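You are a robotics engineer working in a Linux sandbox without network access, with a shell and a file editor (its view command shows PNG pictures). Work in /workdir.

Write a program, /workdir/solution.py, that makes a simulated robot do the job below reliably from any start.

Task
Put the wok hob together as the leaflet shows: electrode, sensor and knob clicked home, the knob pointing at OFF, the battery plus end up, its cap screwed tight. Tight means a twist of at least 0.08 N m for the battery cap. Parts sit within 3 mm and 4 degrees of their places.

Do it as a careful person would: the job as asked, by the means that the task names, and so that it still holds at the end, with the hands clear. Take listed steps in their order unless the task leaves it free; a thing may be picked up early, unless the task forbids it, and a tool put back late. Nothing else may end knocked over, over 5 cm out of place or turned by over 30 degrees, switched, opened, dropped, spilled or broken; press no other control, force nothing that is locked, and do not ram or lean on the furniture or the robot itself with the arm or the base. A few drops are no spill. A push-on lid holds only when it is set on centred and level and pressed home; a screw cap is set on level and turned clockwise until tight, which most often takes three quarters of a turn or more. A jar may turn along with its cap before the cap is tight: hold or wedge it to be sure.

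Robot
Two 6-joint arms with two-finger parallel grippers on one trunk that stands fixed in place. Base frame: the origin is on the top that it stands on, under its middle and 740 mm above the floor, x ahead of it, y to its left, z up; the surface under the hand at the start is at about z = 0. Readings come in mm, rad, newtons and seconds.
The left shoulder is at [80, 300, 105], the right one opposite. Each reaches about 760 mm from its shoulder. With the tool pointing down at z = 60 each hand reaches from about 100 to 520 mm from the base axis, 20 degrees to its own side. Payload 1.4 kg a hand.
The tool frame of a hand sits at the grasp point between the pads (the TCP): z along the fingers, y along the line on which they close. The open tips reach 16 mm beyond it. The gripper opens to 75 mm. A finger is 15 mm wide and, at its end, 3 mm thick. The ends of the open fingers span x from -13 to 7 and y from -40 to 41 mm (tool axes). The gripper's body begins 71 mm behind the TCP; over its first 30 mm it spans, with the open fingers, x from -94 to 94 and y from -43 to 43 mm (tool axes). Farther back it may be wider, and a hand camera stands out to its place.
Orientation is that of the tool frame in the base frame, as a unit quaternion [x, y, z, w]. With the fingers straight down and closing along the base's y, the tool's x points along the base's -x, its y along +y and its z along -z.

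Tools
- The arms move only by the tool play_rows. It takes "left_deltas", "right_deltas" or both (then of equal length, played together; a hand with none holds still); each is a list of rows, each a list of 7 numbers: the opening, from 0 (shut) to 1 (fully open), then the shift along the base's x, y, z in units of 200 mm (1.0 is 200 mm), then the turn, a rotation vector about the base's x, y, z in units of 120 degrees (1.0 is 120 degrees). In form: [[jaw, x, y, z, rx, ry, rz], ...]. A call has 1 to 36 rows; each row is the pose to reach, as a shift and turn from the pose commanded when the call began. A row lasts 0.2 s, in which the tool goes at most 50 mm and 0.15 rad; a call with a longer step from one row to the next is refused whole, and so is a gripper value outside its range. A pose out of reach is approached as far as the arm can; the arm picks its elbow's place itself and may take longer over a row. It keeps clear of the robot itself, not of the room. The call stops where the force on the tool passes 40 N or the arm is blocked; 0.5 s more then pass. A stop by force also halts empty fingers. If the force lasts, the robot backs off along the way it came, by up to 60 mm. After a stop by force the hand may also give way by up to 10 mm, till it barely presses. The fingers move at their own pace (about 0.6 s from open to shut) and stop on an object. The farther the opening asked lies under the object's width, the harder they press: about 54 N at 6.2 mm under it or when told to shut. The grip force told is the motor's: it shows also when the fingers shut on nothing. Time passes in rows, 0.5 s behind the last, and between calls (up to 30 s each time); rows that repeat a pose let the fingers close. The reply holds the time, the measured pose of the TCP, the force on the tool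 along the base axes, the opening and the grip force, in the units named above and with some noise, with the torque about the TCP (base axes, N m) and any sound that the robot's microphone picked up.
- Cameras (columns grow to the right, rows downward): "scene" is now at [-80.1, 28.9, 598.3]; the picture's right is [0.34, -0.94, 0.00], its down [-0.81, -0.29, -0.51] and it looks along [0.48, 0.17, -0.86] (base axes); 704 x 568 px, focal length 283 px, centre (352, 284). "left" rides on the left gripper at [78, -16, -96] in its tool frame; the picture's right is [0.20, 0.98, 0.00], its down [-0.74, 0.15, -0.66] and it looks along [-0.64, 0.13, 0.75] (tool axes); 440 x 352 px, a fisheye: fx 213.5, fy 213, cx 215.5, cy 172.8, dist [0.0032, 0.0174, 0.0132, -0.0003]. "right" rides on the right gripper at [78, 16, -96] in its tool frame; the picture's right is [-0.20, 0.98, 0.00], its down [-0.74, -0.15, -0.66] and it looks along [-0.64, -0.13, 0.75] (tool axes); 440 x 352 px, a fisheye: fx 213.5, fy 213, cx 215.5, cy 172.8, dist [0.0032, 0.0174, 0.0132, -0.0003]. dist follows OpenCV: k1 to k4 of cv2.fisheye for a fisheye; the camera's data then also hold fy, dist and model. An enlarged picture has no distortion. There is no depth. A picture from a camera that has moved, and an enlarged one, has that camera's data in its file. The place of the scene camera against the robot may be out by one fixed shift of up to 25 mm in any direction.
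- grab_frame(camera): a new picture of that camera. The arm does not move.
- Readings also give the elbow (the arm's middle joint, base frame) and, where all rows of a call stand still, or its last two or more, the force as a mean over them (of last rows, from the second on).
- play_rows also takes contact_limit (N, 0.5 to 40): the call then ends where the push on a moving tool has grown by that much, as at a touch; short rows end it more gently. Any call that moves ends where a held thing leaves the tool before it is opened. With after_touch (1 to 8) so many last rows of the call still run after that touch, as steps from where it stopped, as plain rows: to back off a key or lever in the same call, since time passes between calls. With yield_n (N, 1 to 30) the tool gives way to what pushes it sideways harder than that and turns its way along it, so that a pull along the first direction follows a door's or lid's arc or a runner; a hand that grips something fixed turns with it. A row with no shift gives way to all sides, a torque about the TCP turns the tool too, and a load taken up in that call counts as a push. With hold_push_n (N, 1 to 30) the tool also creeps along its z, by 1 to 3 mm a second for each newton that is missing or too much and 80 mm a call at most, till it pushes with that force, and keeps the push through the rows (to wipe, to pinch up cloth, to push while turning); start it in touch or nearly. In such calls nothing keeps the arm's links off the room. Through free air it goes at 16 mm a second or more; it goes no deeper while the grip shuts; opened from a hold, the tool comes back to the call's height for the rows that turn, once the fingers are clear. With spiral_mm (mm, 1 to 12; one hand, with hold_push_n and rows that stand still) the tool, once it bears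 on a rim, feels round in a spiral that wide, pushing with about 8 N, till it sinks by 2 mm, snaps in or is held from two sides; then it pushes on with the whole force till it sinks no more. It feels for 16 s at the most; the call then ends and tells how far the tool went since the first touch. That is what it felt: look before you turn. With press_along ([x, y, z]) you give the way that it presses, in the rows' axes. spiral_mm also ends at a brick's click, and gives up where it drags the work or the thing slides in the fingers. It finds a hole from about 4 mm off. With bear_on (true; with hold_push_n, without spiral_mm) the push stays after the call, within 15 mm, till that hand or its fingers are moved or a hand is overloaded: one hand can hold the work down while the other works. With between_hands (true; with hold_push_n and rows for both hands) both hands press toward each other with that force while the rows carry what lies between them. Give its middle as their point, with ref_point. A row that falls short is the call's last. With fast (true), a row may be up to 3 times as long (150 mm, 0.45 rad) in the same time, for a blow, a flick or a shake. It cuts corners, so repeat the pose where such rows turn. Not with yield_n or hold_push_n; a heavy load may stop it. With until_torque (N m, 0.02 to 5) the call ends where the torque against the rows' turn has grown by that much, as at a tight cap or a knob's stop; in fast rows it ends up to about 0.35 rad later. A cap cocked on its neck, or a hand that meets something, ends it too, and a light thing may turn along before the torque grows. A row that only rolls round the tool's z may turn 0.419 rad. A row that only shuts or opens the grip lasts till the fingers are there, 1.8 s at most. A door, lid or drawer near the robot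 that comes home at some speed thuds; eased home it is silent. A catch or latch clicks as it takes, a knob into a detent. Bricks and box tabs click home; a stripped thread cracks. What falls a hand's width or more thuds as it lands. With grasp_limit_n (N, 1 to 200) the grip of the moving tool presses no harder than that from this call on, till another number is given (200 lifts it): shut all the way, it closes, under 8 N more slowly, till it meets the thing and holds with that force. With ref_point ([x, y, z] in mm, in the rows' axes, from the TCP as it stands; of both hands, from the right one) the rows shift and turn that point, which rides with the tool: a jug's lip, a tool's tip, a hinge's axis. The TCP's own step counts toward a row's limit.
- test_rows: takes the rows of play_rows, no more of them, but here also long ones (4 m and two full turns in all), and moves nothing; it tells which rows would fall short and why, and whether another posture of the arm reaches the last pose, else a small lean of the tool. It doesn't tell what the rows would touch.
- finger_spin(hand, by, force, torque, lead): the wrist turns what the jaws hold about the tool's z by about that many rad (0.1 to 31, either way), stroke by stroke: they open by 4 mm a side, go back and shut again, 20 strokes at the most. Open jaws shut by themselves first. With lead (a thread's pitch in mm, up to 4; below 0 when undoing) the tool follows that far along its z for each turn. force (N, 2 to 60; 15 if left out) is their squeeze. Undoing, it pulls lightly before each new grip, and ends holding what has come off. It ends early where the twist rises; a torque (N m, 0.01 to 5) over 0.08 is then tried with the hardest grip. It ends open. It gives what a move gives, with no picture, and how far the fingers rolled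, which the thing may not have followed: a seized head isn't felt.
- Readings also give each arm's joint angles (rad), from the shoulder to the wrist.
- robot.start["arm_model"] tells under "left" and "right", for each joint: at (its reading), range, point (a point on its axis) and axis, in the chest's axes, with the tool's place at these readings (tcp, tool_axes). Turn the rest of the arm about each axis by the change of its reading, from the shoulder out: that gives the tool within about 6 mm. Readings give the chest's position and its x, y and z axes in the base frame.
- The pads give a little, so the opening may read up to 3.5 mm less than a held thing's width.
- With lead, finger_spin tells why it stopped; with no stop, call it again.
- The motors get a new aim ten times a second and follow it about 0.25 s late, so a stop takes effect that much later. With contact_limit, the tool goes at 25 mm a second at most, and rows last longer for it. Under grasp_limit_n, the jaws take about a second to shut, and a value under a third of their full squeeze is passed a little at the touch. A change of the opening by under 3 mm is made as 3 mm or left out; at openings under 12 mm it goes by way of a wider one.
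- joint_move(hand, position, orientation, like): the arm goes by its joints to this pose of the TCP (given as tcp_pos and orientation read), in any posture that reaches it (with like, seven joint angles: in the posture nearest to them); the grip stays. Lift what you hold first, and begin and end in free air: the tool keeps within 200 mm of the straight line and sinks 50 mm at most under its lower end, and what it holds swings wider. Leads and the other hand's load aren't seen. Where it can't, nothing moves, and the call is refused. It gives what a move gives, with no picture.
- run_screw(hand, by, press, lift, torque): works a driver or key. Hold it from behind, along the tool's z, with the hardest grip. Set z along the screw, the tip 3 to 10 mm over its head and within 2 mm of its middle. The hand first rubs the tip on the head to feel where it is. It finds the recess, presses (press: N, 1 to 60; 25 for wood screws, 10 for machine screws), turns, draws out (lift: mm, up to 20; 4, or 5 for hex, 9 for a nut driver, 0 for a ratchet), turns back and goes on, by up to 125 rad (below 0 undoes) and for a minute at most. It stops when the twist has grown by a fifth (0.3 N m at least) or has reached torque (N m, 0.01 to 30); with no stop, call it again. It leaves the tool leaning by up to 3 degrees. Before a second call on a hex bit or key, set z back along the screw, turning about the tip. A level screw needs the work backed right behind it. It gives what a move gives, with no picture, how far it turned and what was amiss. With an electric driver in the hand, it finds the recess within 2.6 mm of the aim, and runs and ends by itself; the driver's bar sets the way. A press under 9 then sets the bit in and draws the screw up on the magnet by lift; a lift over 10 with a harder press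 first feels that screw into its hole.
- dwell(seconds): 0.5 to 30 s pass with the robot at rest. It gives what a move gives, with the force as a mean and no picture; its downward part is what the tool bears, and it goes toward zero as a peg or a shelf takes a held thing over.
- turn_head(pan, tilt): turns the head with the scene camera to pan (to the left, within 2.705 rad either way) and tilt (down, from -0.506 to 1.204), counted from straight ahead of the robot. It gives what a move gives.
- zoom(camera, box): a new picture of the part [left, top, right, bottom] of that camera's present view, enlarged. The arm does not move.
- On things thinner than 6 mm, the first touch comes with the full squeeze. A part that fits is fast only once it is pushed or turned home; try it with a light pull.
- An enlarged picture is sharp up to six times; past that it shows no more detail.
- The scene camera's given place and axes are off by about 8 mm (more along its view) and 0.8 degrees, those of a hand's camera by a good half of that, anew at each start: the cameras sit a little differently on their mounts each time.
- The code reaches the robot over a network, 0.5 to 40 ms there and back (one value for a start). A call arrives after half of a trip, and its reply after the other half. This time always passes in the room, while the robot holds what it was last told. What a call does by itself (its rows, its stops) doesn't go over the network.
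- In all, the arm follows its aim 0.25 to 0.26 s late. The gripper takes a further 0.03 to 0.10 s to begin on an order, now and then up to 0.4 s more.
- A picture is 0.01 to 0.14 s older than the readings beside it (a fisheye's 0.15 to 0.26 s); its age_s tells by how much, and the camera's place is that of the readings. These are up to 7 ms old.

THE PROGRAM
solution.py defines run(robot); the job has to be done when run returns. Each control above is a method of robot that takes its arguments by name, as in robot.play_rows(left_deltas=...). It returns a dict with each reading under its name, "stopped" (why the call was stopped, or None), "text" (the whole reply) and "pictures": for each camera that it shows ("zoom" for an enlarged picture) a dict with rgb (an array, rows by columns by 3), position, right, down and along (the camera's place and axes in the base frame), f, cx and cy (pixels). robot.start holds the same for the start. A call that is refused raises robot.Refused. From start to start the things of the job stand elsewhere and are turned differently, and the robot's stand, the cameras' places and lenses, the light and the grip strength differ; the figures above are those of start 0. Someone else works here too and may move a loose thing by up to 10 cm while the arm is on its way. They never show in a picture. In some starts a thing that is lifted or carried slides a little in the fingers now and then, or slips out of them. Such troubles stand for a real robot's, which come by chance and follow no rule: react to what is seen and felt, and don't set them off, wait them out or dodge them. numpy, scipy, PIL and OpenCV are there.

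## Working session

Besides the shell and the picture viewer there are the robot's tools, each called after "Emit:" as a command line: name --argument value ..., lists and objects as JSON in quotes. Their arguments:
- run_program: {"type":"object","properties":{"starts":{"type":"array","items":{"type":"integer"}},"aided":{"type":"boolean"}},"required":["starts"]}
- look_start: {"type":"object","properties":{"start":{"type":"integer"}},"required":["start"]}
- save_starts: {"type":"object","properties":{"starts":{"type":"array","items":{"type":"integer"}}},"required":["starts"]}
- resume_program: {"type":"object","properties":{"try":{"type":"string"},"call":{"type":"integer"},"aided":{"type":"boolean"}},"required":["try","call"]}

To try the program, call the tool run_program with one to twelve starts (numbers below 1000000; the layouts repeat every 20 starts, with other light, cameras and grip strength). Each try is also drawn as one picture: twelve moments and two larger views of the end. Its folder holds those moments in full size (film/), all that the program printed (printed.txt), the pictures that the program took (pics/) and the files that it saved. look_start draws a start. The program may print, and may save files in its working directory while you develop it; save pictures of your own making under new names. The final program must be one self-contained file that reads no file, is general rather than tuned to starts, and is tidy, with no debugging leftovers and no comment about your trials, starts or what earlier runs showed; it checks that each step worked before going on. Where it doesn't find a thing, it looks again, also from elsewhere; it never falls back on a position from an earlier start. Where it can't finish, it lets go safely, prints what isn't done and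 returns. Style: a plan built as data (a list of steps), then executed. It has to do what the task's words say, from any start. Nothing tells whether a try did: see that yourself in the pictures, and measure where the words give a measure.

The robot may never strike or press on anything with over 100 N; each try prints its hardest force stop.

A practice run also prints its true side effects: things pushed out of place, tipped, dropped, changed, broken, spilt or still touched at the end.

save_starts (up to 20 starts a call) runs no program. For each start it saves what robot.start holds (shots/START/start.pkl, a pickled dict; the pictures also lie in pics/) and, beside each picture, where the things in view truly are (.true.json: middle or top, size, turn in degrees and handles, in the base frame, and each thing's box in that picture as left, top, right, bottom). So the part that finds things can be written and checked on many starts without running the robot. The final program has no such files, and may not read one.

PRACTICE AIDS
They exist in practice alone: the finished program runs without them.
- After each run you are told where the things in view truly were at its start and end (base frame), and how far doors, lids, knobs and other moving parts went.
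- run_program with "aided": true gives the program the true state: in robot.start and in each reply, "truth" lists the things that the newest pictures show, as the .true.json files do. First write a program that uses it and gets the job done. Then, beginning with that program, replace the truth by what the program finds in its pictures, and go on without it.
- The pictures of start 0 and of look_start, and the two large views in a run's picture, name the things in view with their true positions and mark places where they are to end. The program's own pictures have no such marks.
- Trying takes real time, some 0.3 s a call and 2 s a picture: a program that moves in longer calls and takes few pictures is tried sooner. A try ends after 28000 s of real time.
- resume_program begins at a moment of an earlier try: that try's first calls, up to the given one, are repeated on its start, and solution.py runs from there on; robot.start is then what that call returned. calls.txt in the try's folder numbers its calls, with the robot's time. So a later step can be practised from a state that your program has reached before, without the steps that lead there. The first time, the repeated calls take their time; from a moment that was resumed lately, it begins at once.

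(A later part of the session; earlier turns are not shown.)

```bash
cd /workdir; cat src/d_arm.py src/f_parts.py
```

```text
# ---------------------------------------------------------------- arms

class Trouble(Exception):
    """A step that didn't work out."""


MISHAPS = (Trouble, ValueError, cv2.error)      # the last two: a picture or a posture with which nothing can be computed


def link(axis, angle, shift):
    """Poses that shift and then turn about one of their own axes, for an array of angles."""
    T = np.zeros(np.shape(angle) + (4, 4))
    i, j = (axis + 1) % 3, (axis + 2) % 3
    T[..., axis, axis] = T[..., 3, 3] = 1
    T[..., i, i] = T[..., j, j] = np.cos(angle)
    T[..., j, i], T[..., i, j], T[..., :3, 3] = np.sin(angle), -np.sin(angle), shift
    return T


def place(frames, points):
    """The points as carried by each of many frames."""
    return np.asarray(points, float) @ np.swapaxes(frames[..., :3, :3], -1, -2) + frames[..., None, :3, 3]


class Kinematics:
    """An arm's links, and the errors between its readings and its true pose, learnt from its camera's views."""

    JOINTS, AXES = [0, 1, 3, 4, 5, 6], (2, 1, 1, 1, 0, 2)
    SHOULDER, UPPER, FORE, WRIST, TOOL = (20, 0, 105), 264, (-60, 0, 245.1), 74.1, np.array([44.1, 0, 166.25])
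    MASSES = ((1, 1.47, (0, 0, 132)), (2, 0.98, (-30, 0, 122)), (3, 0.47, (-28, 0, 52)), (4, 0.4, (0, 0, 35)),
              (5, 0.75, (9, 0, 71)))
    BASE, ZERO, SAG, MOUNT = (slice(i, i + 6) for i in range(0, 24, 6))

    def __init__(self, hand, start):
        self.hand, self.side = hand, 1 if hand == 'right' else -1
        model = start['arm_model'][hand]
        self.low, self.high = np.array(model['range'])[self.JOINTS].T
        self.foot = np.array([*model['point'][0][:2], 0.0])
        self.signs = np.array([self.side, 1, 1, 1, self.side, self.side])
        self.told_mount = inv(self.told_pose(start)) @ View(start['pictures'][hand], hand).told
        self.stand = self.trim = np.eye(4)
        self.usual = np.zeros(24)
        self.usual[self.SAG] = np.array([0.04, 0.04, 0.02, 0.25, 0.25, 0.25]) * DEG
        self.doubt = np.diag(np.r_[20, 20, 4, np.array([0.5, 0.8, 1, 0.7, 0.6, 1, 3, 2, 1.5]) * DEG,
                                   np.array([0.01, 0.03, 0.05, 0.15, 0.2, 0.2]) * DEG,
                                   5, 5, 5, np.full(3, 0.7 * DEG)] ** 2)
        self.errors, self.spread, self.fixes = self.usual.copy(), self.doubt, []

    def told_pose(self, reading):
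        return pose(Rotation.from_quat(reading[self.hand + '_orientation']).as_matrix(), reading[self.hand + '_tcp_pos'])

    def chain(self, q, T=np.eye(4)):
        """The frames of the six links and of the tool, for one or many sets of joint angles."""
        angles = (q - [0, 0, 0, 0, np.pi / 2, 0]) * self.signs
        frames = []
        for i, shift in enumerate((self.foot, self.SHOULDER, Z * self.UPPER, self.FORE, Z * self.WRIST, 0)):
            T = T @ link(self.AXES[i], angles[..., i], shift)
            frames.append(T)
        return frames + [T @ pose(p=self.TOOL)]

    def jacobian(self, frames):
        axes = np.array([f[:3, a] for f, a in zip(frames, self.AXES)]) * self.signs[:, None]
        return np.vstack([np.cross(axes, [frames[6][:3, 3] - f[:3, 3] for f in frames[:6]]).T, axes.T])

    def weight_torque(self, q):
        frames, torque = self.chain(q), np.zeros(np.shape(q))
        for k, mass, centre in self.MASSES:
            centre = place(frames[k], [centre])[..., 0, :]
            for i in range(1, k + 1):
                arm, axis = centre - frames[i][..., :3, 3], frames[i][..., :3, self.AXES[i]]
                torque[..., i] += 0.00981 * mass * (arm[..., 0] * axis[..., 1] - arm[..., 1] * axis[..., 0])
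        return torque * self.signs

    def base(self, errors=None):
        """The robot's base frame in the world, as this arm has it."""
        errors = self.errors if errors is None else errors
        return self.trim @ self.stand @ pose(p=self.foot) @ nudge(errors[self.BASE]) @ pose(p=-self.foot)

    def frames(self, q, errors=None, torque=None):
        """The true frames in the world for joint angles as read."""
        errors = self.errors if errors is None else errors
        torque = self.weight_torque(q) if torque is None else torque
        return self.chain(q + errors[self.ZERO] + errors[self.SAG] * torque, self.base(errors))

    def mount(self, errors=None):
        return self.told_mount @ nudge((self.errors if errors is None else errors)[self.MOUNT])

    def ideal_joints(self, T):
        R = T[..., :3, :3]
        wrist = T[..., :3, 3] - R @ self.TOOL - self.foot
        yaw = np.arctan2(wrist[..., 1], wrist[..., 0])
        R = link(2, -yaw, 0)[..., :3, :3] @ R
        pitch = np.arctan2(R[..., 0, 2], R[..., 2, 2]) % (2 * np.pi)
        out = np.hypot(wrist[..., 0], wrist[..., 1]) - self.SHOULDER[0] - self.WRIST * np.sin(pitch)
        up = wrist[..., 2] - self.SHOULDER[2] - self.WRIST * np.cos(pitch)
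        fore = norm(self.FORE)
        with np.errstate(invalid='ignore'):
            bend = np.arccos((out ** 2 + up ** 2 - self.UPPER ** 2 - fore ** 2) / (2 * self.UPPER * fore))
        lift = np.arctan2(out, up) - np.arctan2(fore * np.sin(bend), self.UPPER + fore * np.cos(bend))
        elbow = bend - np.arctan2(self.FORE[0], self.FORE[2])
        angles = [yaw, lift, elbow, pitch - lift - elbow, -np.arcsin(np.clip(R[..., 1, 2], -1, 1)),
                  np.arctan2(R[..., 1, 0], R[..., 1, 1])]
        return np.stack(angles, -1) * self.signs + [0, 0, 0, 0, np.pi / 2, 0]

    def joints(self, T):
        """The readings at which the tool truly has the world pose T; not a number where it is out of reach."""
        q = self.ideal_joints(inv(self.base()) @ T) - self.errors[self.ZERO]
        return q - self.errors[self.SAG] * self.weight_torque(q)

    def slack(self, q):
        """How far the arm is from its joints' stops, from a straight elbow and from having its wrist over its foot."""
        low = np.maximum(self.low, [-9, -9, 0.45, -9, 0.25, -9])
        high = np.minimum(self.high, [9, 9, 9, 9, np.pi - 0.25, 9])
        pitch = np.cumsum(q[..., 1:4], -1)
        out = np.sin(pitch) @ [self.UPPER, self.FORE[2], self.WRIST] + np.cos(pitch[..., 1]) * self.FORE[0]
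        return np.nan_to_num(np.minimum(np.minimum(q - low, high - q).min(-1), (out - 55) / 150), nan=-1.0)

    def camera_slopes(self, q):
        """The camera's poses at the joint angles q, and how they change, in their own frames, with each error."""
        torque = self.weight_torque(q)
        poses = [self.frames(q, e, torque)[6] @ self.mount(e) for e in self.errors + 1e-6 * np.eye(25, 24, -1)]
        change = np.linalg.inv(poses[0]) @ np.array(poses[1:]) / 1e-6
        return poses[0], np.moveaxis(change[..., (0, 1, 2, 2, 0, 1), (3, 3, 3, 1, 2, 0)], 0, -1)

    def learn(self):
        """Fits the errors to all camera poses measured so far; poses that disagree with the rest count less."""
        q, seen, weights = (np.array(v) for v in zip(*self.fixes))
        stiffness, self.trim = np.linalg.inv(self.doubt), np.eye(4)
        for turn in range(4):
            poses, J = self.camera_slopes(q)
            miss = np.array([gap(np.eye(4), inv(a) @ b) for a, b in zip(poses, seen)])
            trust = 1 / (1 + (turn > 1) * np.einsum('ni,nij,nj->n', miss, weights, miss) / 20)
            JW = np.swapaxes(J, 1, 2) @ (weights * trust[:, None, None])
            self.spread = np.linalg.inv(stiffness + (JW @ J).sum(0))
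            self.errors = self.errors + self.spread @ (np.einsum('nij,nj->i', JW, miss)
                                                       - stiffness @ (self.errors - self.usual))


class Arm(Kinematics):
    """An arm's state, its bulk and its moves."""

    # Balls that cover the links: link, first centre, last centre, number, radius.
    LINK_BALLS = ((0, (5, 0, 25), (15, 0, 105), 3, 47), (1, (0, 0, 50), (0, 0, 170), 4, 30),
                  (1, (0, 0, 210), (0, 0, 264), 2, 48), (2, (-55, 0, 55), (-60, 0, 245), 6, 37),
                  (3, (-65, 0, 35), (-70, 0, 74), 2, 42), (5, (0, 0, 0), (0, 0, 50), 3, 34))

    STIFFNESS = np.array([80, 80, 80, 10, 10, 10])      # of the motors, N m a radian

    def __init__(self, link_to, hand, start):
        super().__init__(hand, start)
        self.link = link_to
        self.aim, self.jaw, self.halted = self.told_pose(start), FULL_OPENING, False
        self.load, self.force, self.bias = None, np.zeros(3), np.zeros(6)
        self.radii = np.concatenate([[r] * n for *_, n, r in self.LINK_BALLS])
        self.footing = [box((-38, 38), (-102, 102), (-20, 20), 'black', pose(p=self.foot)), MAST_FOOT]
        self.stalk, self.skins = np.linspace((-20, 0, -135), apply(self.told_mount, -12 * Z), 7), {}
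        for fine, tip, rest in ((True, 4, 12), (False, 14, 26)):
            self.skins[fine] = (np.vstack([skin(FINGER[:1], tip), skin(FINGER[1:], rest)]),
                                np.vstack([skin(PALM[:1], 1.4 * rest), self.stalk,
                                           apply(self.told_mount, skin([CAMERA_CASE], rest))]))

    def read(self, name):
        return self.link.reading[f'{self.hand}_{name}']

    @property
    def opening(self):
        return float(self.read('opening'))

    @property
    def q(self):
        """The joint angles as read, sharpened by the finer reading of the tool's place."""
        q = np.array(self.read('joint angles'))[self.JOINTS]
        frames = self.chain(q)
        J, weight = self.jacobian(frames), np.repeat([0.1, 0.0007], 3) ** -2
        miss = gap(frames[6], self.told_pose(self.link.reading))
        return q + np.linalg.solve(J.T @ (J * weight[:, None]) + np.eye(6) / 0.0004 ** 2, J.T @ (weight * miss))

    @property
    def tool(self):
        q = self.q
        return self.frames(q, torque=self.weight_torque(q) - self.strain(q))[6]

    def balls(self, frames):
        return np.concatenate([place(frames[k], np.linspace(a, b, n)) for k, a, b, n, _ in self.LINK_BALLS], -2)

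    def hand_points(self, opening, fine):
        finger, rest = self.skins[fine]
        return np.vstack([apply(T, finger) for T in finger_poses(opening)] + [rest])

    def gripper(self, tool):
        return [(FINGER, tool @ T) for T in finger_poses(self.opening)] + [(PALM, tool)]

    def bulk(self):
        """The arm as things that hide others from a camera."""
        frames = self.frames(self.q)
        things = [([CAMERA_CASE], frames[6] @ self.mount())] + self.gripper(frames[6])
        for k, a, b, _, r in (*self.LINK_BALLS[:-1], (6, self.stalk[0], apply(self.mount(), -22 * Z), 0, 10)):
            way = np.subtract(b, a)
            things.append(([tube(0, 0.9 * r, -0.7 * r, norm(way) + 0.7 * r, None)],
                           frames[k] @ pose(rot(swing(Z, unit(way))), a)))
        return things

    def play(self, poses):
        """Plays tool poses given in the frame of the readings."""
        for i in range(0, len(poses), 36):
            rows = [[self.jaw / FULL_OPENING, *gap(self.aim, T) / np.repeat([200, 120 * DEG], 3)]
                    for T in poses[i:i + 36]]
            reply = self.link.call('play_rows', **{self.hand + '_deltas': np.array(rows).tolist()})
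            halt = reply['stopped'] or ''.join(re.findall('out of reach.*', reply['text']))
            if halt:
                self.aim, self.force, self.bias, self.halted = self.told_pose(reply), np.zeros(3), np.zeros(6), True
                raise Trouble(f'the {self.hand} arm was halted: {halt}')
            self.aim = poses[i:i + 36][-1]

    def reset(self):
        """Forgets local corrections. At rest in free air, the arm also shows where a halt has left its aim."""
        self.trim, self.force, self.bias = np.eye(4), np.zeros(3), np.zeros(6)
        if self.halted:
            self.aim, self.halted = self.chain(self.q + self.give(self.q))[6], False

    def follow(self, corners, pace=1.0, rest=1):
        """Goes straight, in joint angles, through the corners, easing in and out."""
        corners = np.array([self.ideal_joints(self.aim), *corners])
        if not np.isfinite(corners[0]).all():
            corners[0] = self.q
        way = np.vstack([np.linspace(a, b, 24, endpoint=False) for a, b in zip(corners, corners[1:])] + [corners[-1]])
        poses = self.chain(way)[6]
        steps = [gap(a, b) for a, b in zip(poses, poses[1:])]
        rows = np.cumsum([0] + [max(norm(s[:3]) / 42, norm(s[3:]) / 0.13) / pace + 1e-9 for s in steps])
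        count = int(np.ceil(rows[-1] + min(rows[-1], 2)))
        speed = np.minimum(np.minimum(np.arange(count), np.arange(count)[::-1]) + 1, 3)
        marks = np.cumsum(speed) / speed.sum() * rows[-1]
        poses = list(self.chain(np.stack([np.interp(marks, rows, a) for a in way.T], 1))[6])
        try:
            self.play(poses + poses[-1:] * rest)
        except Trouble:
            self.back_off(poses)
            raise

    def back_off(self, poses):
        """After a halt among these poses, goes back a little the way it came."""
        reached = np.argmin([norm(gap(T, self.aim) * np.repeat([1, 200], 3)) for T in poses])
        back = poses[:reached][:-4:-1]
        if back:
            with suppress(Trouble):
                self.play(straight(self.aim, back[0], 20) + back[1:])

    def strain(self, q):
        """The joints' torques with which the arm bears its load and pushes on what it touches."""
        frames = self.frames(q)
        forces = [(PAD, self.force)]
        if self.load is not None:
            forces.append((apply(self.load.in_hand, self.load.middle), self.load.weight * Z))
        wrench = sum(np.r_[force, np.cross(frames[6][:3, :3] @ point, force)] for point, force in forces)
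        return self.jacobian(frames).T @ wrench / 1000

    def give(self, q):
        """How far past q the motors have to be aimed, since they and the links yield to the strain."""
        return self.strain(q) * (1 / self.STIFFNESS + self.errors[self.SAG])

    def steer(self, tool, force=(0, 0, 0), rest=0, stride=10.0):
        """Goes straight to a nearby world pose of the tool, leaning on what it meets there with the given force."""
        q = self.joints(tool)
        if self.slack(q) < -0.01:
            raise Trouble(f'the {self.hand} arm is at the end of its reach')
        self.force = np.array(force, float)
        q = np.clip(q + self.bias + self.give(q), self.low + 0.005, self.high - 0.005)
        poses = straight(self.aim, self.chain(q)[6], stride)
        self.play(poses + poses[-1:] * rest)

    def correct(self, miss, point):
        """Takes a miss (shift of the point, turn) into the bias with which the arm is steered."""
        frames = self.frames(self.q)
        shift = miss[:3] + np.cross(miss[3:], frames[6][:3, 3] - point)
        J = self.jacobian(frames)
        bias = self.bias + np.linalg.solve(J, np.r_[shift, miss[3:]])
        self.bias = bias / max(1, norm(J[:3] @ bias) / 20)

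    def settle(self, goal, held=np.eye(4), within=(0.5, 1.0)):
        """Brings the frame held, which rides on the tool, to goal, within so many mm sideways and upward.

        Tells what is left of the miss. It doesn't go on pushing against something that is in the way."""
        misses = []
        for leniency in np.maximum(1, 0.2 * np.arange(1, 13)):
            self.steer(goal @ inv(held))
            miss = gap(self.tool @ held, goal)
            errors = norm(miss[:2]) / within[0], abs(miss[2]) / within[1], norm(miss[3:]) / DEG / max(within[0], 1)
            if max(errors) < leniency:
                break
            misses.append(miss[:3])
            if len(misses) > 2 and norm(sum(misses[-3:])) > 12 and norm(misses[-1]) > 0.75 * norm(misses[-3]):
                break
            self.correct(0.6 * miss * min(1, 10 / norm(miss[:3])), goal[:3, 3])
        note('settle', len(misses), miss[:3], miss[3:] / DEG)  # dev
        return miss[:3]

    def grip(self, opening):
        self.jaw = float(np.clip(opening, 0, FULL_OPENING))
        self.play([self.aim] * 2)


# ---------------------------------------------------------------- the parts and the ways to hold them

ANY_PITCH = np.arange(-180, 180, 7.5)
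STEEP_PITCH = np.arange(-7.5, 40, 7.5)


@dataclass
class Grip:
    """Where the pads may take a part: on a band of its height, width apart, with their middle at one of the spots."""
    width: float
    band: tuple
    spots: list = ()
    pitches: object = field(default_factory=lambda: ANY_PITCH)
    frames: tuple = (WORLD,)
    spare: float = 12.0
    cost: float = 0.0

    def holds(self):
        """The tool's poses in the part's frame, each with a cost.

        That grows as the line of contact gets shorter, and as the hand's camera comes to see the part end-on."""
        for spot, pitch, back in itertools.product(self.spots, self.pitches, (0, 1.2, 2.4, 3.6)):
            T = pose(rot(Y * (180 - pitch) * DEG), spot) @ pose(p=-PAD - Z * back)
            line = apply(inv(T), [(spot[0], spot[1], z) for z in np.arange(*self.band, 0.25)])
            sides = FINGER[0].planes[(np.abs(FINGER[0].planes[:, 1]) < 0.1) & (FINGER[0].planes[:, 2] > -0.9)]
            contact = 0.25 * np.clip(-(line @ sides[:, :3].T + sides[:, 3]).max(1) / 3, 0, 1).sum()
            if contact > 2.5:
                for frame in self.frames:
                    yield frame @ T, self, self.cost + 8 / contact + max(0, 3 - abs(wrap(pitch + 37, 180)) / 10)


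class Shoulder(Grip):
    """A grip on a part's thin top, the fingertips just over the band's foot: there they can press without sliding."""

    def holds(self):
        for pitch, frame in itertools.product(np.arange(-30, 76, 7.5), self.frames):
            T = frame @ pose(rot(Y * (180 - pitch) * DEG)) @ pose(p=-PAD)
            yield moved(T, Z * (self.band[0] + 1.5 - apply(T, FINGER[0].corners)[:, 2].min())), self, 0.0


def turns(count, first=0.0):
    return [pose(rot(Z * (first + 2 * np.pi * i / count))) for i in range(count)]


def by_ends(length):
    """The grip of a lying pin by its two ends, good for pulling it out of a tight spot."""
    return Grip(length, (-3, 3), [(0, 0, 0)], np.arange(-30, 31, 15), (pose(rot(X * 90 * DEG), Z * length / 2),
                                                                     pose(rot(X * -90 * DEG), Z * length / 2)), cost=1.5)


@dataclass(eq=False)
class Part:
    name: str
    solids: list
    grips: list
    rests: tuple = (0, 90, 180)     # the tilts, in degrees, at which it may be put down
    symmetry: int = 24              # in how many turns about its axis it looks alike; 24 stands for round
    weight: float = 0.3
    shoulder: Shoulder = None
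    reversible: bool = False        # alike either way up
    pivot: float = None             # the height about which it can be turned over and still show much the same outline
    T: object = None
    last_seen: object = None
    in_hand: object = None
    seat: object = None
    seated: bool = False
    fast: bool = False              # clicked home or screwed tight
    presses: int = 0
    squeezes: int = 0
    attempts: int = 0

    def __post_init__(self):
        corners = np.vstack([s.skin(4) for s in self.solids])
        self.height, self.radius = corners[:, 2].max(), norm(corners[:, :2], axis=1).max()
        self.middle, self.reach = Z * self.height / 2, np.hypot(self.radius, self.height / 2)
        self.points = skin(self.solids, max(4, self.reach / 6))
        self.hull = corners[ConvexHull(corners).vertices]
        self.spins = np.array(turns(self.symmetry))
        self.regular_holds = [hold for grip in self.grips for hold in grip.holds()]
        self.set_holds()

    def set_holds(self, more=()):
        poses, self.hold_grips, costs = zip(*self.regular_holds, *more)
        self.holds, self.hold_costs = np.array(poses), np.array(costs)

    @property
    def round(self):
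        return self.symmetry == 24

    @property
    def centre(self):
        return apply(self.T, self.middle)

    def lose(self):
        self.last_seen, self.T, self.seated = self.centre, None, False

    def resting(self, spot, tilt, yaw):
        """Its pose when it rests with its middle over the spot."""
        T = pose(rot(Z * yaw) @ rot(Y * tilt), spot) @ pose(p=-self.middle)
        return moved(T, Z * (spot[2] - apply(T, self.hull)[:, 2].min()))

    def attitudes(self):
        """The ways in which it may be found lying, in groups from likely to unlikely."""
        def tilted(*tilts):
            return [T @ pose(rot(Y * tilt * DEG)) for tilt in tilts for T in turns(1 if tilt % 180 == 0 else 16)]

        if self.height > 3 * self.radius:
            return tilted(0, 90, 180), tilted(68, 112, 45, 135)
        return tilted(0, 180), tilted(12, 28, 90), tilted(50, 150)

    def tidy(self, T):
        """The same pose, with a round part's meaningless turn set so that its y axis lies level."""
        if not self.round:
            return T
        if self.reversible and T[2, 2] < 0:
            T = T @ pose(rot(X * np.pi), 2 * self.middle)
        return pose(rot(Z * heading(T[:3, 2])) @ rot(Y * np.arccos(np.clip(T[2, 2], -1, 1))), T[:3, 3])


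def make_parts():
    def wall(radius, height):
        return [(0, radius, height), (0, -radius, height)]

    return [Part('electrode', ELECTRODE, [Grip(12.4, (9, 25), [(0, 0, 17.5), (0, 0, 19)]), by_ends(35)], (90,),
                 shoulder=Shoulder(2.4, (29, 35))),
            Part('sensor', SENSOR, [Grip(13, (9, 22), [(0, 0, 16.5), (0, 0, 18)]), by_ends(37)], (90,),
                 shoulder=Shoulder(6, (22, 31))),
            Part('burner head', BURNER_HEAD, [Grip(32, (24, 39.5), [(0, 0, 33)], np.arange(-45, 61, 7.5))], (0,),
                 weight=1.7),
            Part('flame ring', FLAME_RING, [Grip(13.8, (0, 13.5), wall(41.2, 11.5), STEEP_PITCH, spare=14)], (0,),
                 weight=1.8, reversible=True),
            Part('ring cover', RING_COVER, [Grip(20.8, (6.6, 13.8), wall(39.6, 11), STEEP_PITCH, spare=14)], (0,),
                 weight=1.5, pivot=10.5),
            Part('crown', CROWN, [Grip(38, (10, 21.4), [(0, 0, 15.5)])], pivot=16),
            Part('crown cover', CROWN_COVER, [Grip(42, (7, 14), [(0, 0, 10.5)])], pivot=10.5),
            Part('collar', COLLAR, [Grip(47.4, (0.5, 8.3), [(0, 0, 7), (0, 0, 2)])], (0,), reversible=True),
            Part('battery', BATTERY, [Grip(14, (0, 49), [(0, 0, 45), (0, 0, 48)]), by_ends(50.5)], (0, 90)),
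            Part('knob', KNOB, [Grip(38, (0, 12), [(0, 0, 8)], frames=turns(24)),
                                Grip(11, (15, 26), [(0, 0, 23)], frames=turns(2), cost=3)], symmetry=1, pivot=6,
                 shoulder=Shoulder(11, (15, 26), frames=turns(2))),
            Part('battery cap', CAP, [Grip(30, (0, 23.5), [(0, 0, 14)])], pivot=12.5),
            Part('wok stand', WOK_STAND, [Grip(6.3, (62, 73.5), [(50, 0, 64), (-50, 0, 64)], np.arange(-15, 61, 7.5),
                                               turns(1, 45 * DEG), 14)], (0,), 4, weight=4.0)]
```

```bash
cd /workdir; cat src/e_cell.py src/y_dev.py; cat dev/mk.sh dev/fin.sh dev/rs.py dev/sub.py; cd dev; ./mk.sh
```

```text
# ---------------------------------------------------------------- the work cell: moving about and looking

class Link:
    """Passes calls to the robot and keeps its latest readings."""

    def __init__(self, robot):
        self.robot, self.reading, self.heard = robot, robot.start, []

    def call(self, name, **arguments):
        try:
            reply = getattr(self.robot, name)(**arguments)
        except self.robot.Refused as refusal:
            raise Trouble(f'{name} was refused: {refusal}') from None
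        if 'left_tcp_pos' in reply:
            self.reading = reply
        self.heard += re.findall('snap|click|pop', ' '.join(re.findall('heard.*', reply['text'])))
        return reply


PARKED = np.array([-0.25, -0.6, 1.75, 0.6, np.pi / 2, 0])
POSTURE_NOISE = np.diag(np.repeat([0.35, 0.08 * DEG], 3) ** 2)


class Router:
    """Finds an arm's way through free air to a goal, as corners in joint angles. Away from its ends it has to widen."""

    def __init__(self, cell, arm, goal, opening):
        self.cell, self.arm, self.opening, self.ends = cell, arm, opening, np.array([arm.q, goal])
        self.points = arm.hand_points(opening, False)
        if arm.load is not None:
            self.points = np.vstack([self.points, apply(arm.load.in_hand, arm.load.points)])
        self.end_room, self.end_places = self.room(self.ends), self.places(self.ends)

    def room(self, q):
        return np.minimum(*self.cell.room(self.arm, q, self.points, opening=self.opening))

    def places(self, q):
        return place(self.arm.frames(q)[6], self.points[::20])

    def clear(self, way, widening, at_ends=np.inf):
        for a, b in zip(way, way[1:]):
            q = np.linspace(a, b, int(np.abs(b - a) @ [550, 550, 450, 250, 200, 130] / 25) + 2)
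            away = norm(self.places(q)[:, None] - self.end_places, axis=-1).min(-1)
            needed = (np.minimum(self.end_room, at_ends) - 3 + widening * away).min(1)
            if not (self.room(q) > np.minimum(needed, 22)).all():
                return False
        return True

    @staticmethod
    def length(way):
        return sum(np.abs(b - a) @ [1.3, 1.3, 1.1, 1, 1, 0.8] for a, b in zip(way, way[1:]))

    def above(self, q, widening):
        """The ways, of one corner or none, on which the hand can rise from the posture q."""
        arm, T = self.arm, self.arm.frames(q)[6]
        outward = unit((T[:3, 3] - apply(arm.base(), arm.foot)) * [1, 1, 0])
        found = [arm.joints(moved(T, Z * up + outward * out, np.cross(outward, Z) * lean * DEG)) for up, out, lean in (
            (40, 0, 0), (40, 0, 10), (50, -40, 0), (60, 40, 15), (90, 0, 0), (90, 0, 20), (160, 0, 10), (160, 0, 35))]
        return [[]] + [[r] for r in found if arm.slack(r) > 0.02 and self.clear([q, r], widening)]

    def plain(self, widening):
        """The straight way, or else the shortest one that goes up, over and down."""
        start, goal = self.ends
        if self.clear(self.ends, widening):
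            return [goal]
        pairs = list(itertools.product(self.above(start, widening), self.above(goal, widening)))
        half = (start + goal) / 2
        middles = [[np.array([half[0], lift, elbow, 1.0, np.pi / 2, half[5]])]
                   for lift, elbow in ((0.0, 1.4), (-0.4, 1.8), (-0.2, 1.3))]
        middles += [[np.array([q[0], -0.2, 1.4, 1.0, np.pi / 2, q[5]]) for q in self.ends]]
        for group in ([[]], middles):
            for way in sorted(([start, *a, *m, *b, goal] for a, b in pairs for m in group), key=self.length)[:50]:
                if self.clear(way, widening):
                    return way[1:]
        return None

    def explore(self, *margins):
        """A way found by growing trees of random steps from both ends till they see each other."""
        random, trees = np.random.default_rng(len(self.cell.setbacks)), [[[q]] for q in self.ends]
        anchors = np.array([*self.ends, *([q[0], -0.2, 1.3, 0.9, np.pi / 2, q[5]] for q in self.ends)])
        for side in (0, 1) * 300:
            aim = random.dirichlet([0.4] * 4) @ anchors + random.normal(0, 0.25, 6)
            twig = min(trees[side], key=lambda way: self.length([way[-1], aim]))
            q = twig[-1] + unit(aim - twig[-1]) * random.uniform(0.05, 0.5)
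            if self.arm.slack(q) > 0.02 and self.clear([twig[-1], q], *margins):
                trees[side].append(twig + [q])
                out, back = (min(tree, key=lambda way: self.length([way[-1], q])) for tree in trees)
                if self.clear([out[-1], back[-1]], *margins):
                    return self.shortened(out + back[::-1], margins)
        return None

    def shortened(self, way, margins):
        if len(way) == 1:
            return []
        farthest = next((i for i in range(len(way) - 1, 1, -1) if self.clear([way[0], way[i]], *margins)), 1)
        return [way[farthest]] + self.shortened(way[farthest:], margins)


class Cell:
    """The two arms, the three cameras and what stands between them."""

    def __init__(self, robot):
        self.link = Link(robot)
        self.arms = {hand: Arm(self.link, hand, robot.start) for hand in ('left', 'right')}
        self.lenses = {name: View(picture, name) for name, picture in robot.start['pictures'].items()}
        self.parts = {part.name: part for part in make_parts()}
        self.wood = {name: np.zeros((0, 3)) for name in self.lenses}
        self.hob = WORLD
        self.setbacks = []      # tool poses at which something went wrong

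    def other(self, arm):
        return next(a for a in self.arms.values() if a is not arm)

    def fixtures(self):
        return [(BOARD, WORLD), (HOB, self.hob)]

    def pieces(self, but=()):
        return [(p.solids, p.T) for p in self.parts.values() if p.T is not None and p not in but]

    def things(self, but=()):
        return self.fixtures() + self.pieces(but)

    def feet(self):
        return [(arm.footing, arm.base()) for arm in self.arms.values()]

    def setbacks_near(self, tools):
        return sum(norm((tools - bad)[:, :3] * [35, 35, 35, 1], axis=(1, 2)) < 25 for bad in self.setbacks)

    @property
    def middle_line(self):
        return self.arms['left'].base()[1, 3]

    # ------------------------------------------------------------ free moves

    def room(self, arm, q, points, things=None, enough=30.0, opening=FULL_OPENING, other_q=None):
        """The free room at the postures q: from the arm and points of its hand to the things, and to the robot itself.

        The latter is taken both as the arms truly stand and as they are read, since the robot's guard goes by that."""
        frames, other = arm.frames(q), self.other(arm)
        balls, hand = arm.balls(frames)[:, 3:], place(frames[6], points)
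        things = things or self.things([arm.load]) + [(KEEP_CLEAR, WORLD)]
        other_q = other.q if other_q is None else other_q
        return (np.minimum(np.minimum(distance(things, hand, enough), hand[..., 2]).min(1),
                           (np.minimum(distance(things, balls, enough + 50), balls[..., 2]) - arm.radii[3:]).min(1)),
                np.minimum(self.elbow_room(arm, opening, frames, other.frames(other_q), arm.base()),
                           self.elbow_room(arm, opening, arm.chain(q), other.chain(other_q), np.eye(4))))

    def elbow_room(self, arm, opening, frames, theirs, base):
        """How far an arm is from itself, from the other arm and from the head's mast, given the links' frames."""
        def apart(a, a_size, b, b_size):
            square = (a * a).sum(-1)[..., :, None] + (b * b).sum(-1)[..., None, :] - 2 * a @ np.swapaxes(b, -1, -2)
            return (np.sqrt(np.abs(square)) - np.reshape(a_size, (-1, 1)) - b_size).min((-1, -2))

        other, points = self.other(arm), arm.hand_points(opening, False)
        mast = apply(base, np.linspace((20, 0, 20), (-120, 0, 560), 12))
        their_hand = apply(theirs[6], other.hand_points(other.opening, False)[::4])
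        fixed = np.vstack([other.balls(theirs), mast, their_hand])
        sizes = np.r_[other.radii[:3] - 6, other.radii[3:] + 6, [50] * len(mast), [15] * len(their_hand)] + 12
        padding = np.where(points[:, 0] < 10, np.clip(8 - points[:, 2] / 5, 0, 24), 28)
        scant = np.where(points[:, 0] < 10, np.clip(3 - points[:, 2] / 5, 0, 10), 28)
        balls, hand = arm.balls(frames), place(frames[6], points)
        return np.min([apart(hand, 0, fixed, sizes), apart(balls[:, 3:], arm.radii[3:], fixed, sizes),
                       distance([(arm.footing + other.footing[:1], base)], hand, 50).min(1) - 6,
                       apart(hand, scant, balls[:, :3], arm.radii[:3]), apart(hand, padding, balls[:, 3:9], arm.radii[3:9]),
                       apart(hand, 0, balls[:, 9:13], arm.radii[9:13]),
                       apart(balls[:, 15:], arm.radii[15:] + 20, balls[:, :7], arm.radii[:7])], 0)

    def route(self, arm, goal, opening):
        """Corners of a clear way to the joint angles goal, or None."""
        router = Router(self, arm, goal, opening)
        return router.plain(0.15) or router.plain(0.03) or router.explore(0.05, 13) or router.explore(0.02, 7)

    def travel(self, arm, goal, opening=None):
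        """Takes the arm through free air to the joint angles goal."""
        way = self.route(arm, goal, max(arm.opening, opening or 0))
        if way is None:
            raise Trouble(f'the {arm.hand} arm has no clear way')
        if opening is not None:
            arm.jaw = opening
        arm.reset()
        arm.follow([q + arm.give(q) for q in way], pace=1.0 if arm.load is None else 0.8, rest=2)

    def park(self, arm):
        for _ in range(3):
            if np.abs(arm.q - PARKED).max() < 0.1:
                return
            if self.route(arm, PARKED, arm.opening):
                break
            arm.steer(raised(arm.tool, 25))
        self.travel(arm, PARKED)

    def clear_view(self):
        for arm in self.arms.values():
            self.park(arm)

    # ------------------------------------------------------------ pictures

    def camera_pose(self, camera):
        return self.lenses[camera].T if camera == 'scene' else self.arms[camera].tool @ self.arms[camera].mount()

    def camera_doubt(self, camera):
        if camera == 'scene':
            return POSTURE_NOISE / 4
        arm = self.arms[camera]
        J = arm.camera_slopes(arm.q)[1]
        return 4 * (J @ arm.spread @ J.T + POSTURE_NOISE)

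    def look(self, camera, points=None, margin=0.0):
        """A picture, enlarged around the points and margin mm more if any are given. None if they are out of view."""
        lens = self.lenses[camera]
        lens.T = self.camera_pose(camera)
        if points is None:
            picture = self.link.call('grab_frame', camera=camera)['pictures'][camera]
        else:
            points = np.reshape(points, (-1, 3))
            pixels = lens.pixels(points)
            if not lens.shows(pixels).any():
                return None
            low, high = np.maximum(pixels.min(0), 0), np.minimum(pixels.max(0), lens.size)
            shape = lens.size / lens.size[0] if camera == 'scene' else np.ones(2)
            extra = 2 * margin * lens.focal[0] / norm(points.mean(0) - lens.T[:3, 3])
            widest = lens.size[0] if camera == 'scene' else 250
            size = shape * np.clip(((high - low + extra) / shape).max(), lens.size[0] / 6, widest)
            low = np.clip((low + high - size) / 2, 0, lens.size - size)
            picture = self.link.call('zoom', camera=camera, box=np.r_[low, low + size].tolist())['pictures']['zoom']
        view = View(picture, camera)
        view.T, view.trim = lens.T, self.arms[camera].trim if camera in self.arms else np.eye(4)
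        view.robot = [thing for arm in self.arms.values() for thing in arm.bulk()]
        return view

    def sample_wood(self, views):
        """Notes the colour of the board, against which a camera's other colours are judged."""
        for view in views:
            pixels = grid((0, 0), view.size, (30, 30)).reshape(-1, 2)
            on_board = cast(self.fixtures() + view.robot, view.T[:3, 3], view.rays(pixels))[1] == 0
            colours = sample(view.smooth, pixels[None])[0][on_board & view.shows(pixels)]
            self.wood[view.camera] = np.vstack([self.wood[view.camera], colours])

    def landmarks(self, views, T, solids=HOB + BOARD):
        """Sights of the hob for views of one camera whose pose is T, nudged by the first six unknowns."""
        def blockers(view):
            return lambda x: [(s, inv(T @ nudge(x)) @ P) for s, P in self.pieces()] + [
                (s, inv(view.T) @ P) for s, P in view.robot]

        return [Sight(view, solids, lambda x: inv(T @ nudge(x)), blockers(view)) for view in views]

    def find_camera(self, views, doubt):
        """Fits the pose of a camera to the hob in its views, searching as widely as the doubt asks."""
        T, wide = views[0].T, views[0]
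        start = np.zeros(6)
        off = np.sqrt(np.trace(doubt[3:, 3:]) + np.trace(doubt[:3, :3]) / norm(T[:3, 3] - CASE_TOP * Z) ** 2)
        if off * wide.focal[0] > 4:
            tries = []
            for roll in (0, -3 * DEG, 3 * DEG) if off > 2 * DEG else (0,):
                sight, = self.landmarks([wide], T @ pose(rot(Z * roll)))
                trace = Trace(wide, HOB, sight.place(start), sight.blockers(start))
                if len(trace.at) < 30:
                    continue
                middle = trace.at.mean(0)
                for shift in trace.slides(min(2.5 * off, 0.25) * wide.focal[0], 2):
                    turn = T[:3, :3].T @ swing(wide.rays(middle + shift), wide.rays(middle)) + Z * roll
                    tries.append(fit_edges(self.landmarks([wide], T), doubt, np.r_[0, 0, 0, turn], (14, 8, 4)))
            if tries:
                start = max(tries, key=lambda fit: fit.share).x
        return fit_edges(self.landmarks(views, T), doubt, start, (8, 4, 3))

    def take_bearings(self, arm, views):
        """Learns the arm's errors from views of the hob that its camera has just taken."""
        q, doubt = arm.q, self.camera_doubt(arm.hand)
        fit = self.find_camera(views, doubt)
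        note('bearings', arm.hand, fit.share, fit.counts, fit.x[:3], fit.x[3:] / DEG)  # dev
        if fit.share < 0.6 or sum(fit.counts) < 80:
            return False
        known = np.linalg.inv(fit.spread)
        alone = np.linalg.inv(known - 0.999 * np.linalg.inv(doubt))
        arm.fixes.append((q, views[0].T @ nudge(alone @ known @ fit.x), np.linalg.inv(alone + POSTURE_NOISE)))
        arm.learn()
        for view in views:
            view.T = view.T @ nudge(fit.x)
        self.sample_wood(views)
        return True

    # ------------------------------------------------------------ getting to know the place

    def raise_arms(self):
        """Lifts both hands from where they start and swings them out of the head camera's view."""
        for arm in self.arms.values():
            up = arm.ideal_joints(moved(arm.aim, (-10, 0, 150), -32 * DEG * Y))
            arm.follow([up, PARKED])

    def find_hob(self):
        """Finds the hob with the head camera, which fixes the world frame and that camera's true pose in it."""
        for pan in (0.15, 0.6, -0.35):
            self.link.call('turn_head', pan=pan, tilt=1.0)
            view = self.lenses['scene'] = View(self.link.call('grab_frame', camera='scene')['pictures']['scene'], 'scene')
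            view.robot, tries = [], []
            doubt = np.diag(np.repeat([25, 1.5 * DEG], 3) ** 2)
            for y, yaw in itertools.product(range(-150, 400, 130), (0, -8 * DEG, 8 * DEG)):
                hob = pose(rot(Z * yaw), (370, y, 0))
                trace = Trace(view, HOB, inv(view.told) @ hob, spacing=3)
                if len(trace.at) > 50:
                    at = view.pixels(apply(hob, CASE_TOP * Z)) + trace.slides(0.11 * view.focal[0])[0]
                    hob[:2, 3] = view.on_level(at, CASE_TOP)[:2]
                    T = inv(hob) @ view.told
                    fit = fit_edges(self.landmarks([view], T, HOB), doubt, reaches=(10, 6, 3, 3))
                    tries.append((fit.share, T @ nudge(fit.x)))
            for _, view.T in sorted(tries, key=lambda t: -t[0])[:3]:
                views = [self.look('scene', HOB[0].corners, 15)]
                if views[0] is None:
                    continue
                views[0].robot = []
                fit = self.find_camera(views, doubt / 9)
                note('hob', fit.share, [round(t[0], 2) for t in tries])  # dev
                if fit.share < 0.75:
                    continue
                view.T = views[0].T = view.T @ nudge(fit.x)
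                stand = view.T @ inv(view.told)
                R = rot(Z * heading(stand[:3, 0]))
                for arm in self.arms.values():
                    arm.stand = pose(R, (view.T[:3, 3] - R @ view.told[:3, 3]) * [1, 1, 0])
                views += [self.look('scene', [(x, y, 0) for x in (-170, 170) for y in ys])
                          for ys in ((100, 420), (-420, -100))]
                fit = fit_edges(self.landmarks([v for v in views if v], view.T), doubt / 25, reaches=(6, 4, 3))
                view.T = view.T @ nudge(fit.x)
                self.sample_wood(v for v in views if v)
                note('scene', fit.borne / (fit.counts + .1), fit.x[:3], fit.x[3:] / DEG, inv(arm.stand)[:3, 3])  # dev
                return
        raise Trouble('the hob is not in sight')

    def viewpoints(self, arm, target, distances, heights, lowest):
        """Joint angles at which the hand's camera sees the target above its fingertips, with the hand in free air."""
        poses = []
        for far, height, side, roll in itertools.product(distances, heights, range(0, 360, 20), range(0, 360, 30)):
            R = rot(Z * side * DEG) @ rot(Y * (90 + height) * DEG) @ rot(Z * roll * DEG)
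            poses.append(pose(R @ rot(-20 * DEG * X), target - far * R[:, 2]))
        q = arm.joints(np.array(poses) @ inv(arm.mount()))
        q = q[arm.slack(q) > 0.1]
        frames, points = arm.frames(q), arm.hand_points(FULL_OPENING, False)
        free = np.minimum(*self.room(arm, q, points, enough=45)) > 40
        return q[free & (place(frames[6], points)[..., 2].min(1) > lowest) & (frames[6][:, 2, 2] < -0.3)]

    def calibrate(self, arm):
        """Shows the hob to the hand's camera from the postures that tell most about the arm's errors."""
        options = self.viewpoints(arm, CASE_TOP * Z, (230, 290, 360), (30, 45, 60, 75), 150)
        noise = 4 * POSTURE_NOISE
        for _ in range(20):
            poses, J = arm.camera_slopes(options)
            gain = np.linalg.slogdet(J @ arm.spread @ np.swapaxes(J, 1, 2) + noise)[1]
            if not arm.fixes:
                gain = poses[:, 2, 3] / 30
            best = np.argmax(gain - 0.8 * norm(options - arm.q, axis=1))
            q, options = options[best], np.delete(options, best, 0)
            if self.route(arm, q, FULL_OPENING) is None:
                continue
            self.travel(arm, q)
            views = [self.look(arm.hand), self.look(arm.hand, HOB[0].corners)]
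            self.take_bearings(arm, [v for v in views if v])
            if len(arm.fixes) >= 7:
                note('errors', arm.errors[:3], arm.errors[3:18] / DEG, arm.errors[18:21], arm.errors[21:] / DEG)  # dev
                break
        if len(arm.fixes) < 4:
            raise Trouble(f'the {arm.hand} camera does not make out the hob')


import time as _time, pickle as _pickle
_T0=_time.time(); _LOG=dict(calls=[],views=[],notes=[]); _CELL=[]
def note(*a):
    with np.printoptions(precision=2,suppress=True,linewidth=250):
        s=' '.join(f'{x:.2f}' if isinstance(x,(float,np.floating)) else str(x) for x in a)
    s=f"[{_time.time()-_T0:.0f}s c{len(_LOG['calls'])} v{len(_LOG['views'])}] "+s
    _LOG['notes'].append(s)
    if _CELL: open('notes.txt','a').write(s+'\n')
    else: print(s)
def _hook():
    call,look,init=Link.call,Cell.look,Cell.__init__
    def call2(self,name,**kw):
        t=_time.time(); r=call(self,name,**kw)
        _LOG['calls'].append(dict(name=name,kw=kw,wall=_time.time()-t,r={k:v for k,v in r.items() if k!='pictures'}))
        if r.get('pictures'): self.lastpic=list(r['pictures'].values())[-1]
        if r.get('truth'): self.truth={**getattr(self,'truth',{}),**{t['name']:t for t in r['truth']}}
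        extra=[l for l in r['text'].split('\n') if not l.startswith(('time','left_','right_','left joints','right joints','chest','head')) and 'times; it has' not in l and l!='taken' and 'stops so far' not in l and l.strip()]
        if extra or r.get('stopped'): note('   >',name,r.get('stopped'),extra)
        return r
    def look2(self,camera,*a,**kw):
        v=look(self,camera,*a,**kw)
        if v is not None:
            p=dict(self.link.lastpic); p['rgb']=cv2.imencode('.png',np.asarray(p['rgb']))[1]
            v.id=len(_LOG['views'])
            _LOG['views'].append(dict(pic=p,cam=camera,T=v.T.copy(),trim=v.trim.copy(),call=len(_LOG['calls']),tag=getattr(self,'tag',''),parts={k:None if x.T is None else x.T.copy() for k,x in self.parts.items()},
              arms={h:dict(q=x.q,tool=x.tool,opening=x.opening,errors=x.errors.copy(),stand=x.stand,mount=x.mount(),load=x.load and (x.load.name,x.load.in_hand.copy())) for h,x in self.arms.items()}))
        return v
    def init2(self,robot):
        init(self,robot)
        if type(robot).__name__=='Robot': _CELL.append(self)
        _LOG['start']=robot.start; self.link.truth={t['name']:t for t in robot.start.get('truth') or []}
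    Link.call,Cell.look,Cell.__init__=call2,look2,init2
_hook()
_NAMES={'spark electrode':'electrode','flame sensor':'sensor','burner head':'burner head','flame ring':'flame ring','ring cover':'ring cover','inner flame crown':'crown','inner flame cover':'crown cover','knob collar':'collar','hob battery':'battery','hob knob':'knob','battery cap':'battery cap','wok stand':'wok stand'}
def _true(name):
    tr=_CELL[0].link.truth if _CELL else {}
    k=[k for k,v in _NAMES.items() if v==name][0]
    if k not in tr: return None
    W=np.array([372,[t for t in _LOG['start']['truth'] if t['name']=='flame ring'][0]['centre'][1]+338,0.])
    return np.array(tr[k]['centre'])-W,tr[k]['yaw'],tr[k]['tilt'],tr[k]['foot_top_z']
def _save():
    if _CELL: _LOG['fixes']={h:a.fixes for h,a in _CELL[0].arms.items()}
    note('wall in calls',sum(c['wall'] for c in _LOG['calls']),'cpu',_time.process_time())
    _pickle.dump(_LOG,open('log.pkl','wb'))
def _state(c,**more):
    return dict(arms={n:{k:_pickle.loads(_pickle.dumps(v)) for k,v in vars(a).items() if k in('errors','spread','stand','trim','bias','aim','jaw','told_mount')} for n,a in c.arms.items()},hob=c.hob,parts={n:(p.T,p.last_seen,p.seated) for n,p in c.parts.items()},scene=c.lenses['scene'].T,wood=c.wood,**more)
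def _resume(robot,run,key='state',n=None):
    L=_pickle.load(open(f'/workdir/runs/{run}/log.pkl','rb')); S=L[key] if n is None else L[key][n]
    now=robot.start; robot.start=L['start']; c=Cell(robot)
    c.link.call('dwell',seconds=.5)
    for h,d in S['arms'].items(): vars(c.arms[h]).update(d)
    for k,(T,ih,se) in S['parts'].items(): p=c.parts[k]; p.T,p.last_seen,p.seated,p.fast=T,ih,se,se and k in('electrode','sensor','knob','battery cap')
    c.lenses['scene'].T=S['scene']; c.wood=S['wood']
    return c,S
#!/bin/bash
cat /workdir/src/[a-y]_*.py $1 > /workdir/solution.py
#!/bin/bash
cat /workdir/src/[a-j]_*.py | grep -v '# dev$' > /workdir/solution.py
python -m py_compile /workdir/solution.py && rm -rf /workdir/__pycache__
grep -nE '\bnote\(|_LOG|_true|\.tag\b' /workdir/solution.py
wc -l /workdir/solution.py; awk 'length>125{print FILENAME": "FNR": "length}' /workdir/solution.py
def run(robot):
    for line in open('/workdir/dev/resume.txt'):
        name,n=line.split(); n=int(n)
        L=_pickle.load(open(f'/workdir/runs/{name}/log.pkl','rb'))
        r=[x['r'] for x in L['calls'][:n] if 'left_tcp_pos' in x['r']][-1]; now=robot.dwell(seconds=.5)
        if all(norm(np.subtract(r[k],now[k]))<3 for k in('left_tcp_pos','right_tcp_pos')): break
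    else: raise SystemExit('no match')
    cell,S=_resume(robot,name,'states',n)
    try: work(cell)
    finally: _save()
    for arm in cell.arms.values():
        with suppress(Trouble): cell.park(arm)
    print([s.part for s in PLAN if not cell.parts[s.part].seated])
def sub(f,a,b,n=1):
    f='/workdir/src/'+f if '/' not in f else f
    s=open(f).read(); assert a in s,(f,a); open(f,'w').write(s.replace(a,b,n))
def between(f,a,b,new):
    f='/workdir/src/'+f if '/' not in f else f
    s=open(f).read(); i=s.index(a); j=s.index(b,i+1) if b else len(s); open(f,'w').write(s[:i]+new+s[j:])
```

Emit:
run_program --starts '[175]'

```text
start 175: the program ran to its end; ended at 1017 s after 1165 calls; force stops 0; side effects: none; picture: runs/045_start175/film.png
truly, at the start (base frame, mm): burner head middle [464.0, -225.0, 32.0], turned -90.0 degrees; flame ring middle [464.0, -358.0, 19.0], turned -90.0 degrees; ring cover middle [336.0, -358.0, 19.0], turned -90.0 degrees; inner flame crown middle [187.0, -177.0, 11.0], turned 70.0 degrees; inner flame cover middle [161.0, -264.0, 8.0], turned -31.0 degrees; wok stand middle [433.0, 282.0, 49.0], turned -94.0 degrees; knob collar middle [280.0, 255.0, 17.0], turned 120.0 degrees; spark electrode middle [278.0, -269.0, 18.0], turned -178.0 degrees; flame sensor middle [201.0, -331.0, 7.0], turned 62.0 degrees; hob knob middle [163.0, 184.0, 13.0], turned 14.0 degrees; battery cap middle [224.0, 340.0, 25.0], turned -103.0 degrees; wok hob leaflet middle [641.0, -255.0, 133.0], turned -90.0 degrees; checked tea towel middle [405.0, 520.0, 21.0], its own corners [[261.0, 520.0, 1.0], [417.0, 456.0, 1.0], [503.0, 584.0, 1.0], [368.0, 563.0, 4.0]], 22% lying open; orange t-shirt middle [368.0, -528.0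, 36.0], its own corners (two of the hem, then the upper outer ends) [[372.0, -607.0, 5.0], [364.0, -535.0, 5.0], [466.0, -479.0, 5.0], [291.0, -583.0, 5.0]], the middle of its top edge [391.0, -444.0, 9.0], 21% lying open; gas rail leaflet middle [641.0, 215.0, 133.0], turned -90.0 degrees; washing basket middle [377.0, -531.0, 40.0], turned 0.0 degrees
truly, at the end (base frame, mm): burner head middle [407.0, -21.0, 100.0], turned -63.0 degrees; flame ring middle [406.0, -21.0, 105.0], turned -22.0 degrees; ring cover middle [407.0, -21.0, 113.0], turned -17.0 degrees; inner flame crown middle [407.0, -20.0, 121.0], turned 76.0 degrees; inner flame cover middle [406.0, -20.0, 133.0], turned 51.0 degrees; wok stand middle [409.0, -20.0, 109.0], turned -180.0 degrees; knob collar middle [272.0, -95.0, 77.0], turned 54.0 degrees; spark electrode middle [361.0, 24.0, 97.0], turned 48.0 degrees; flame sensor middle [361.0, -64.0, 98.0], turned -74.0 degrees; hob knob middle [272.0, -95.0, 95.0], turned -90.0 degrees; battery cap middle [272.0, 55.0, 85.0], turned 175.0 degrees; checked tea towel middle [405.0, 520.0, 21.0], its own corners [[261.0, 520.0, 1.0], [417.0, 456.0, 1.0], [503.0, 584.0, 1.0], [368.0, 563.0, 4.0]], 22% lying open; orange t-shirt middle [368.0, -528.0, 36.0], its own corners (two of the hem, then the upper outer ends) [[372.0, -607.0, 5.0], [364.0, -535.0, 5.0], [466.0, -479.0, 5.0], [291.0, -583.0, 5.0]], the middle of its top edge [391.0, -444.0, 9.0], 21% lying open; washing basket middle [377.0, -531.0, 40.0], turned 0.0 degrees
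crown cover: the left arm was halted: out of reach, approached as far as the arm can: row 1 (row 1: the arm would meet the other arm; short by 4.0 mm and 0.017 rad)
The hob is assembled.
```

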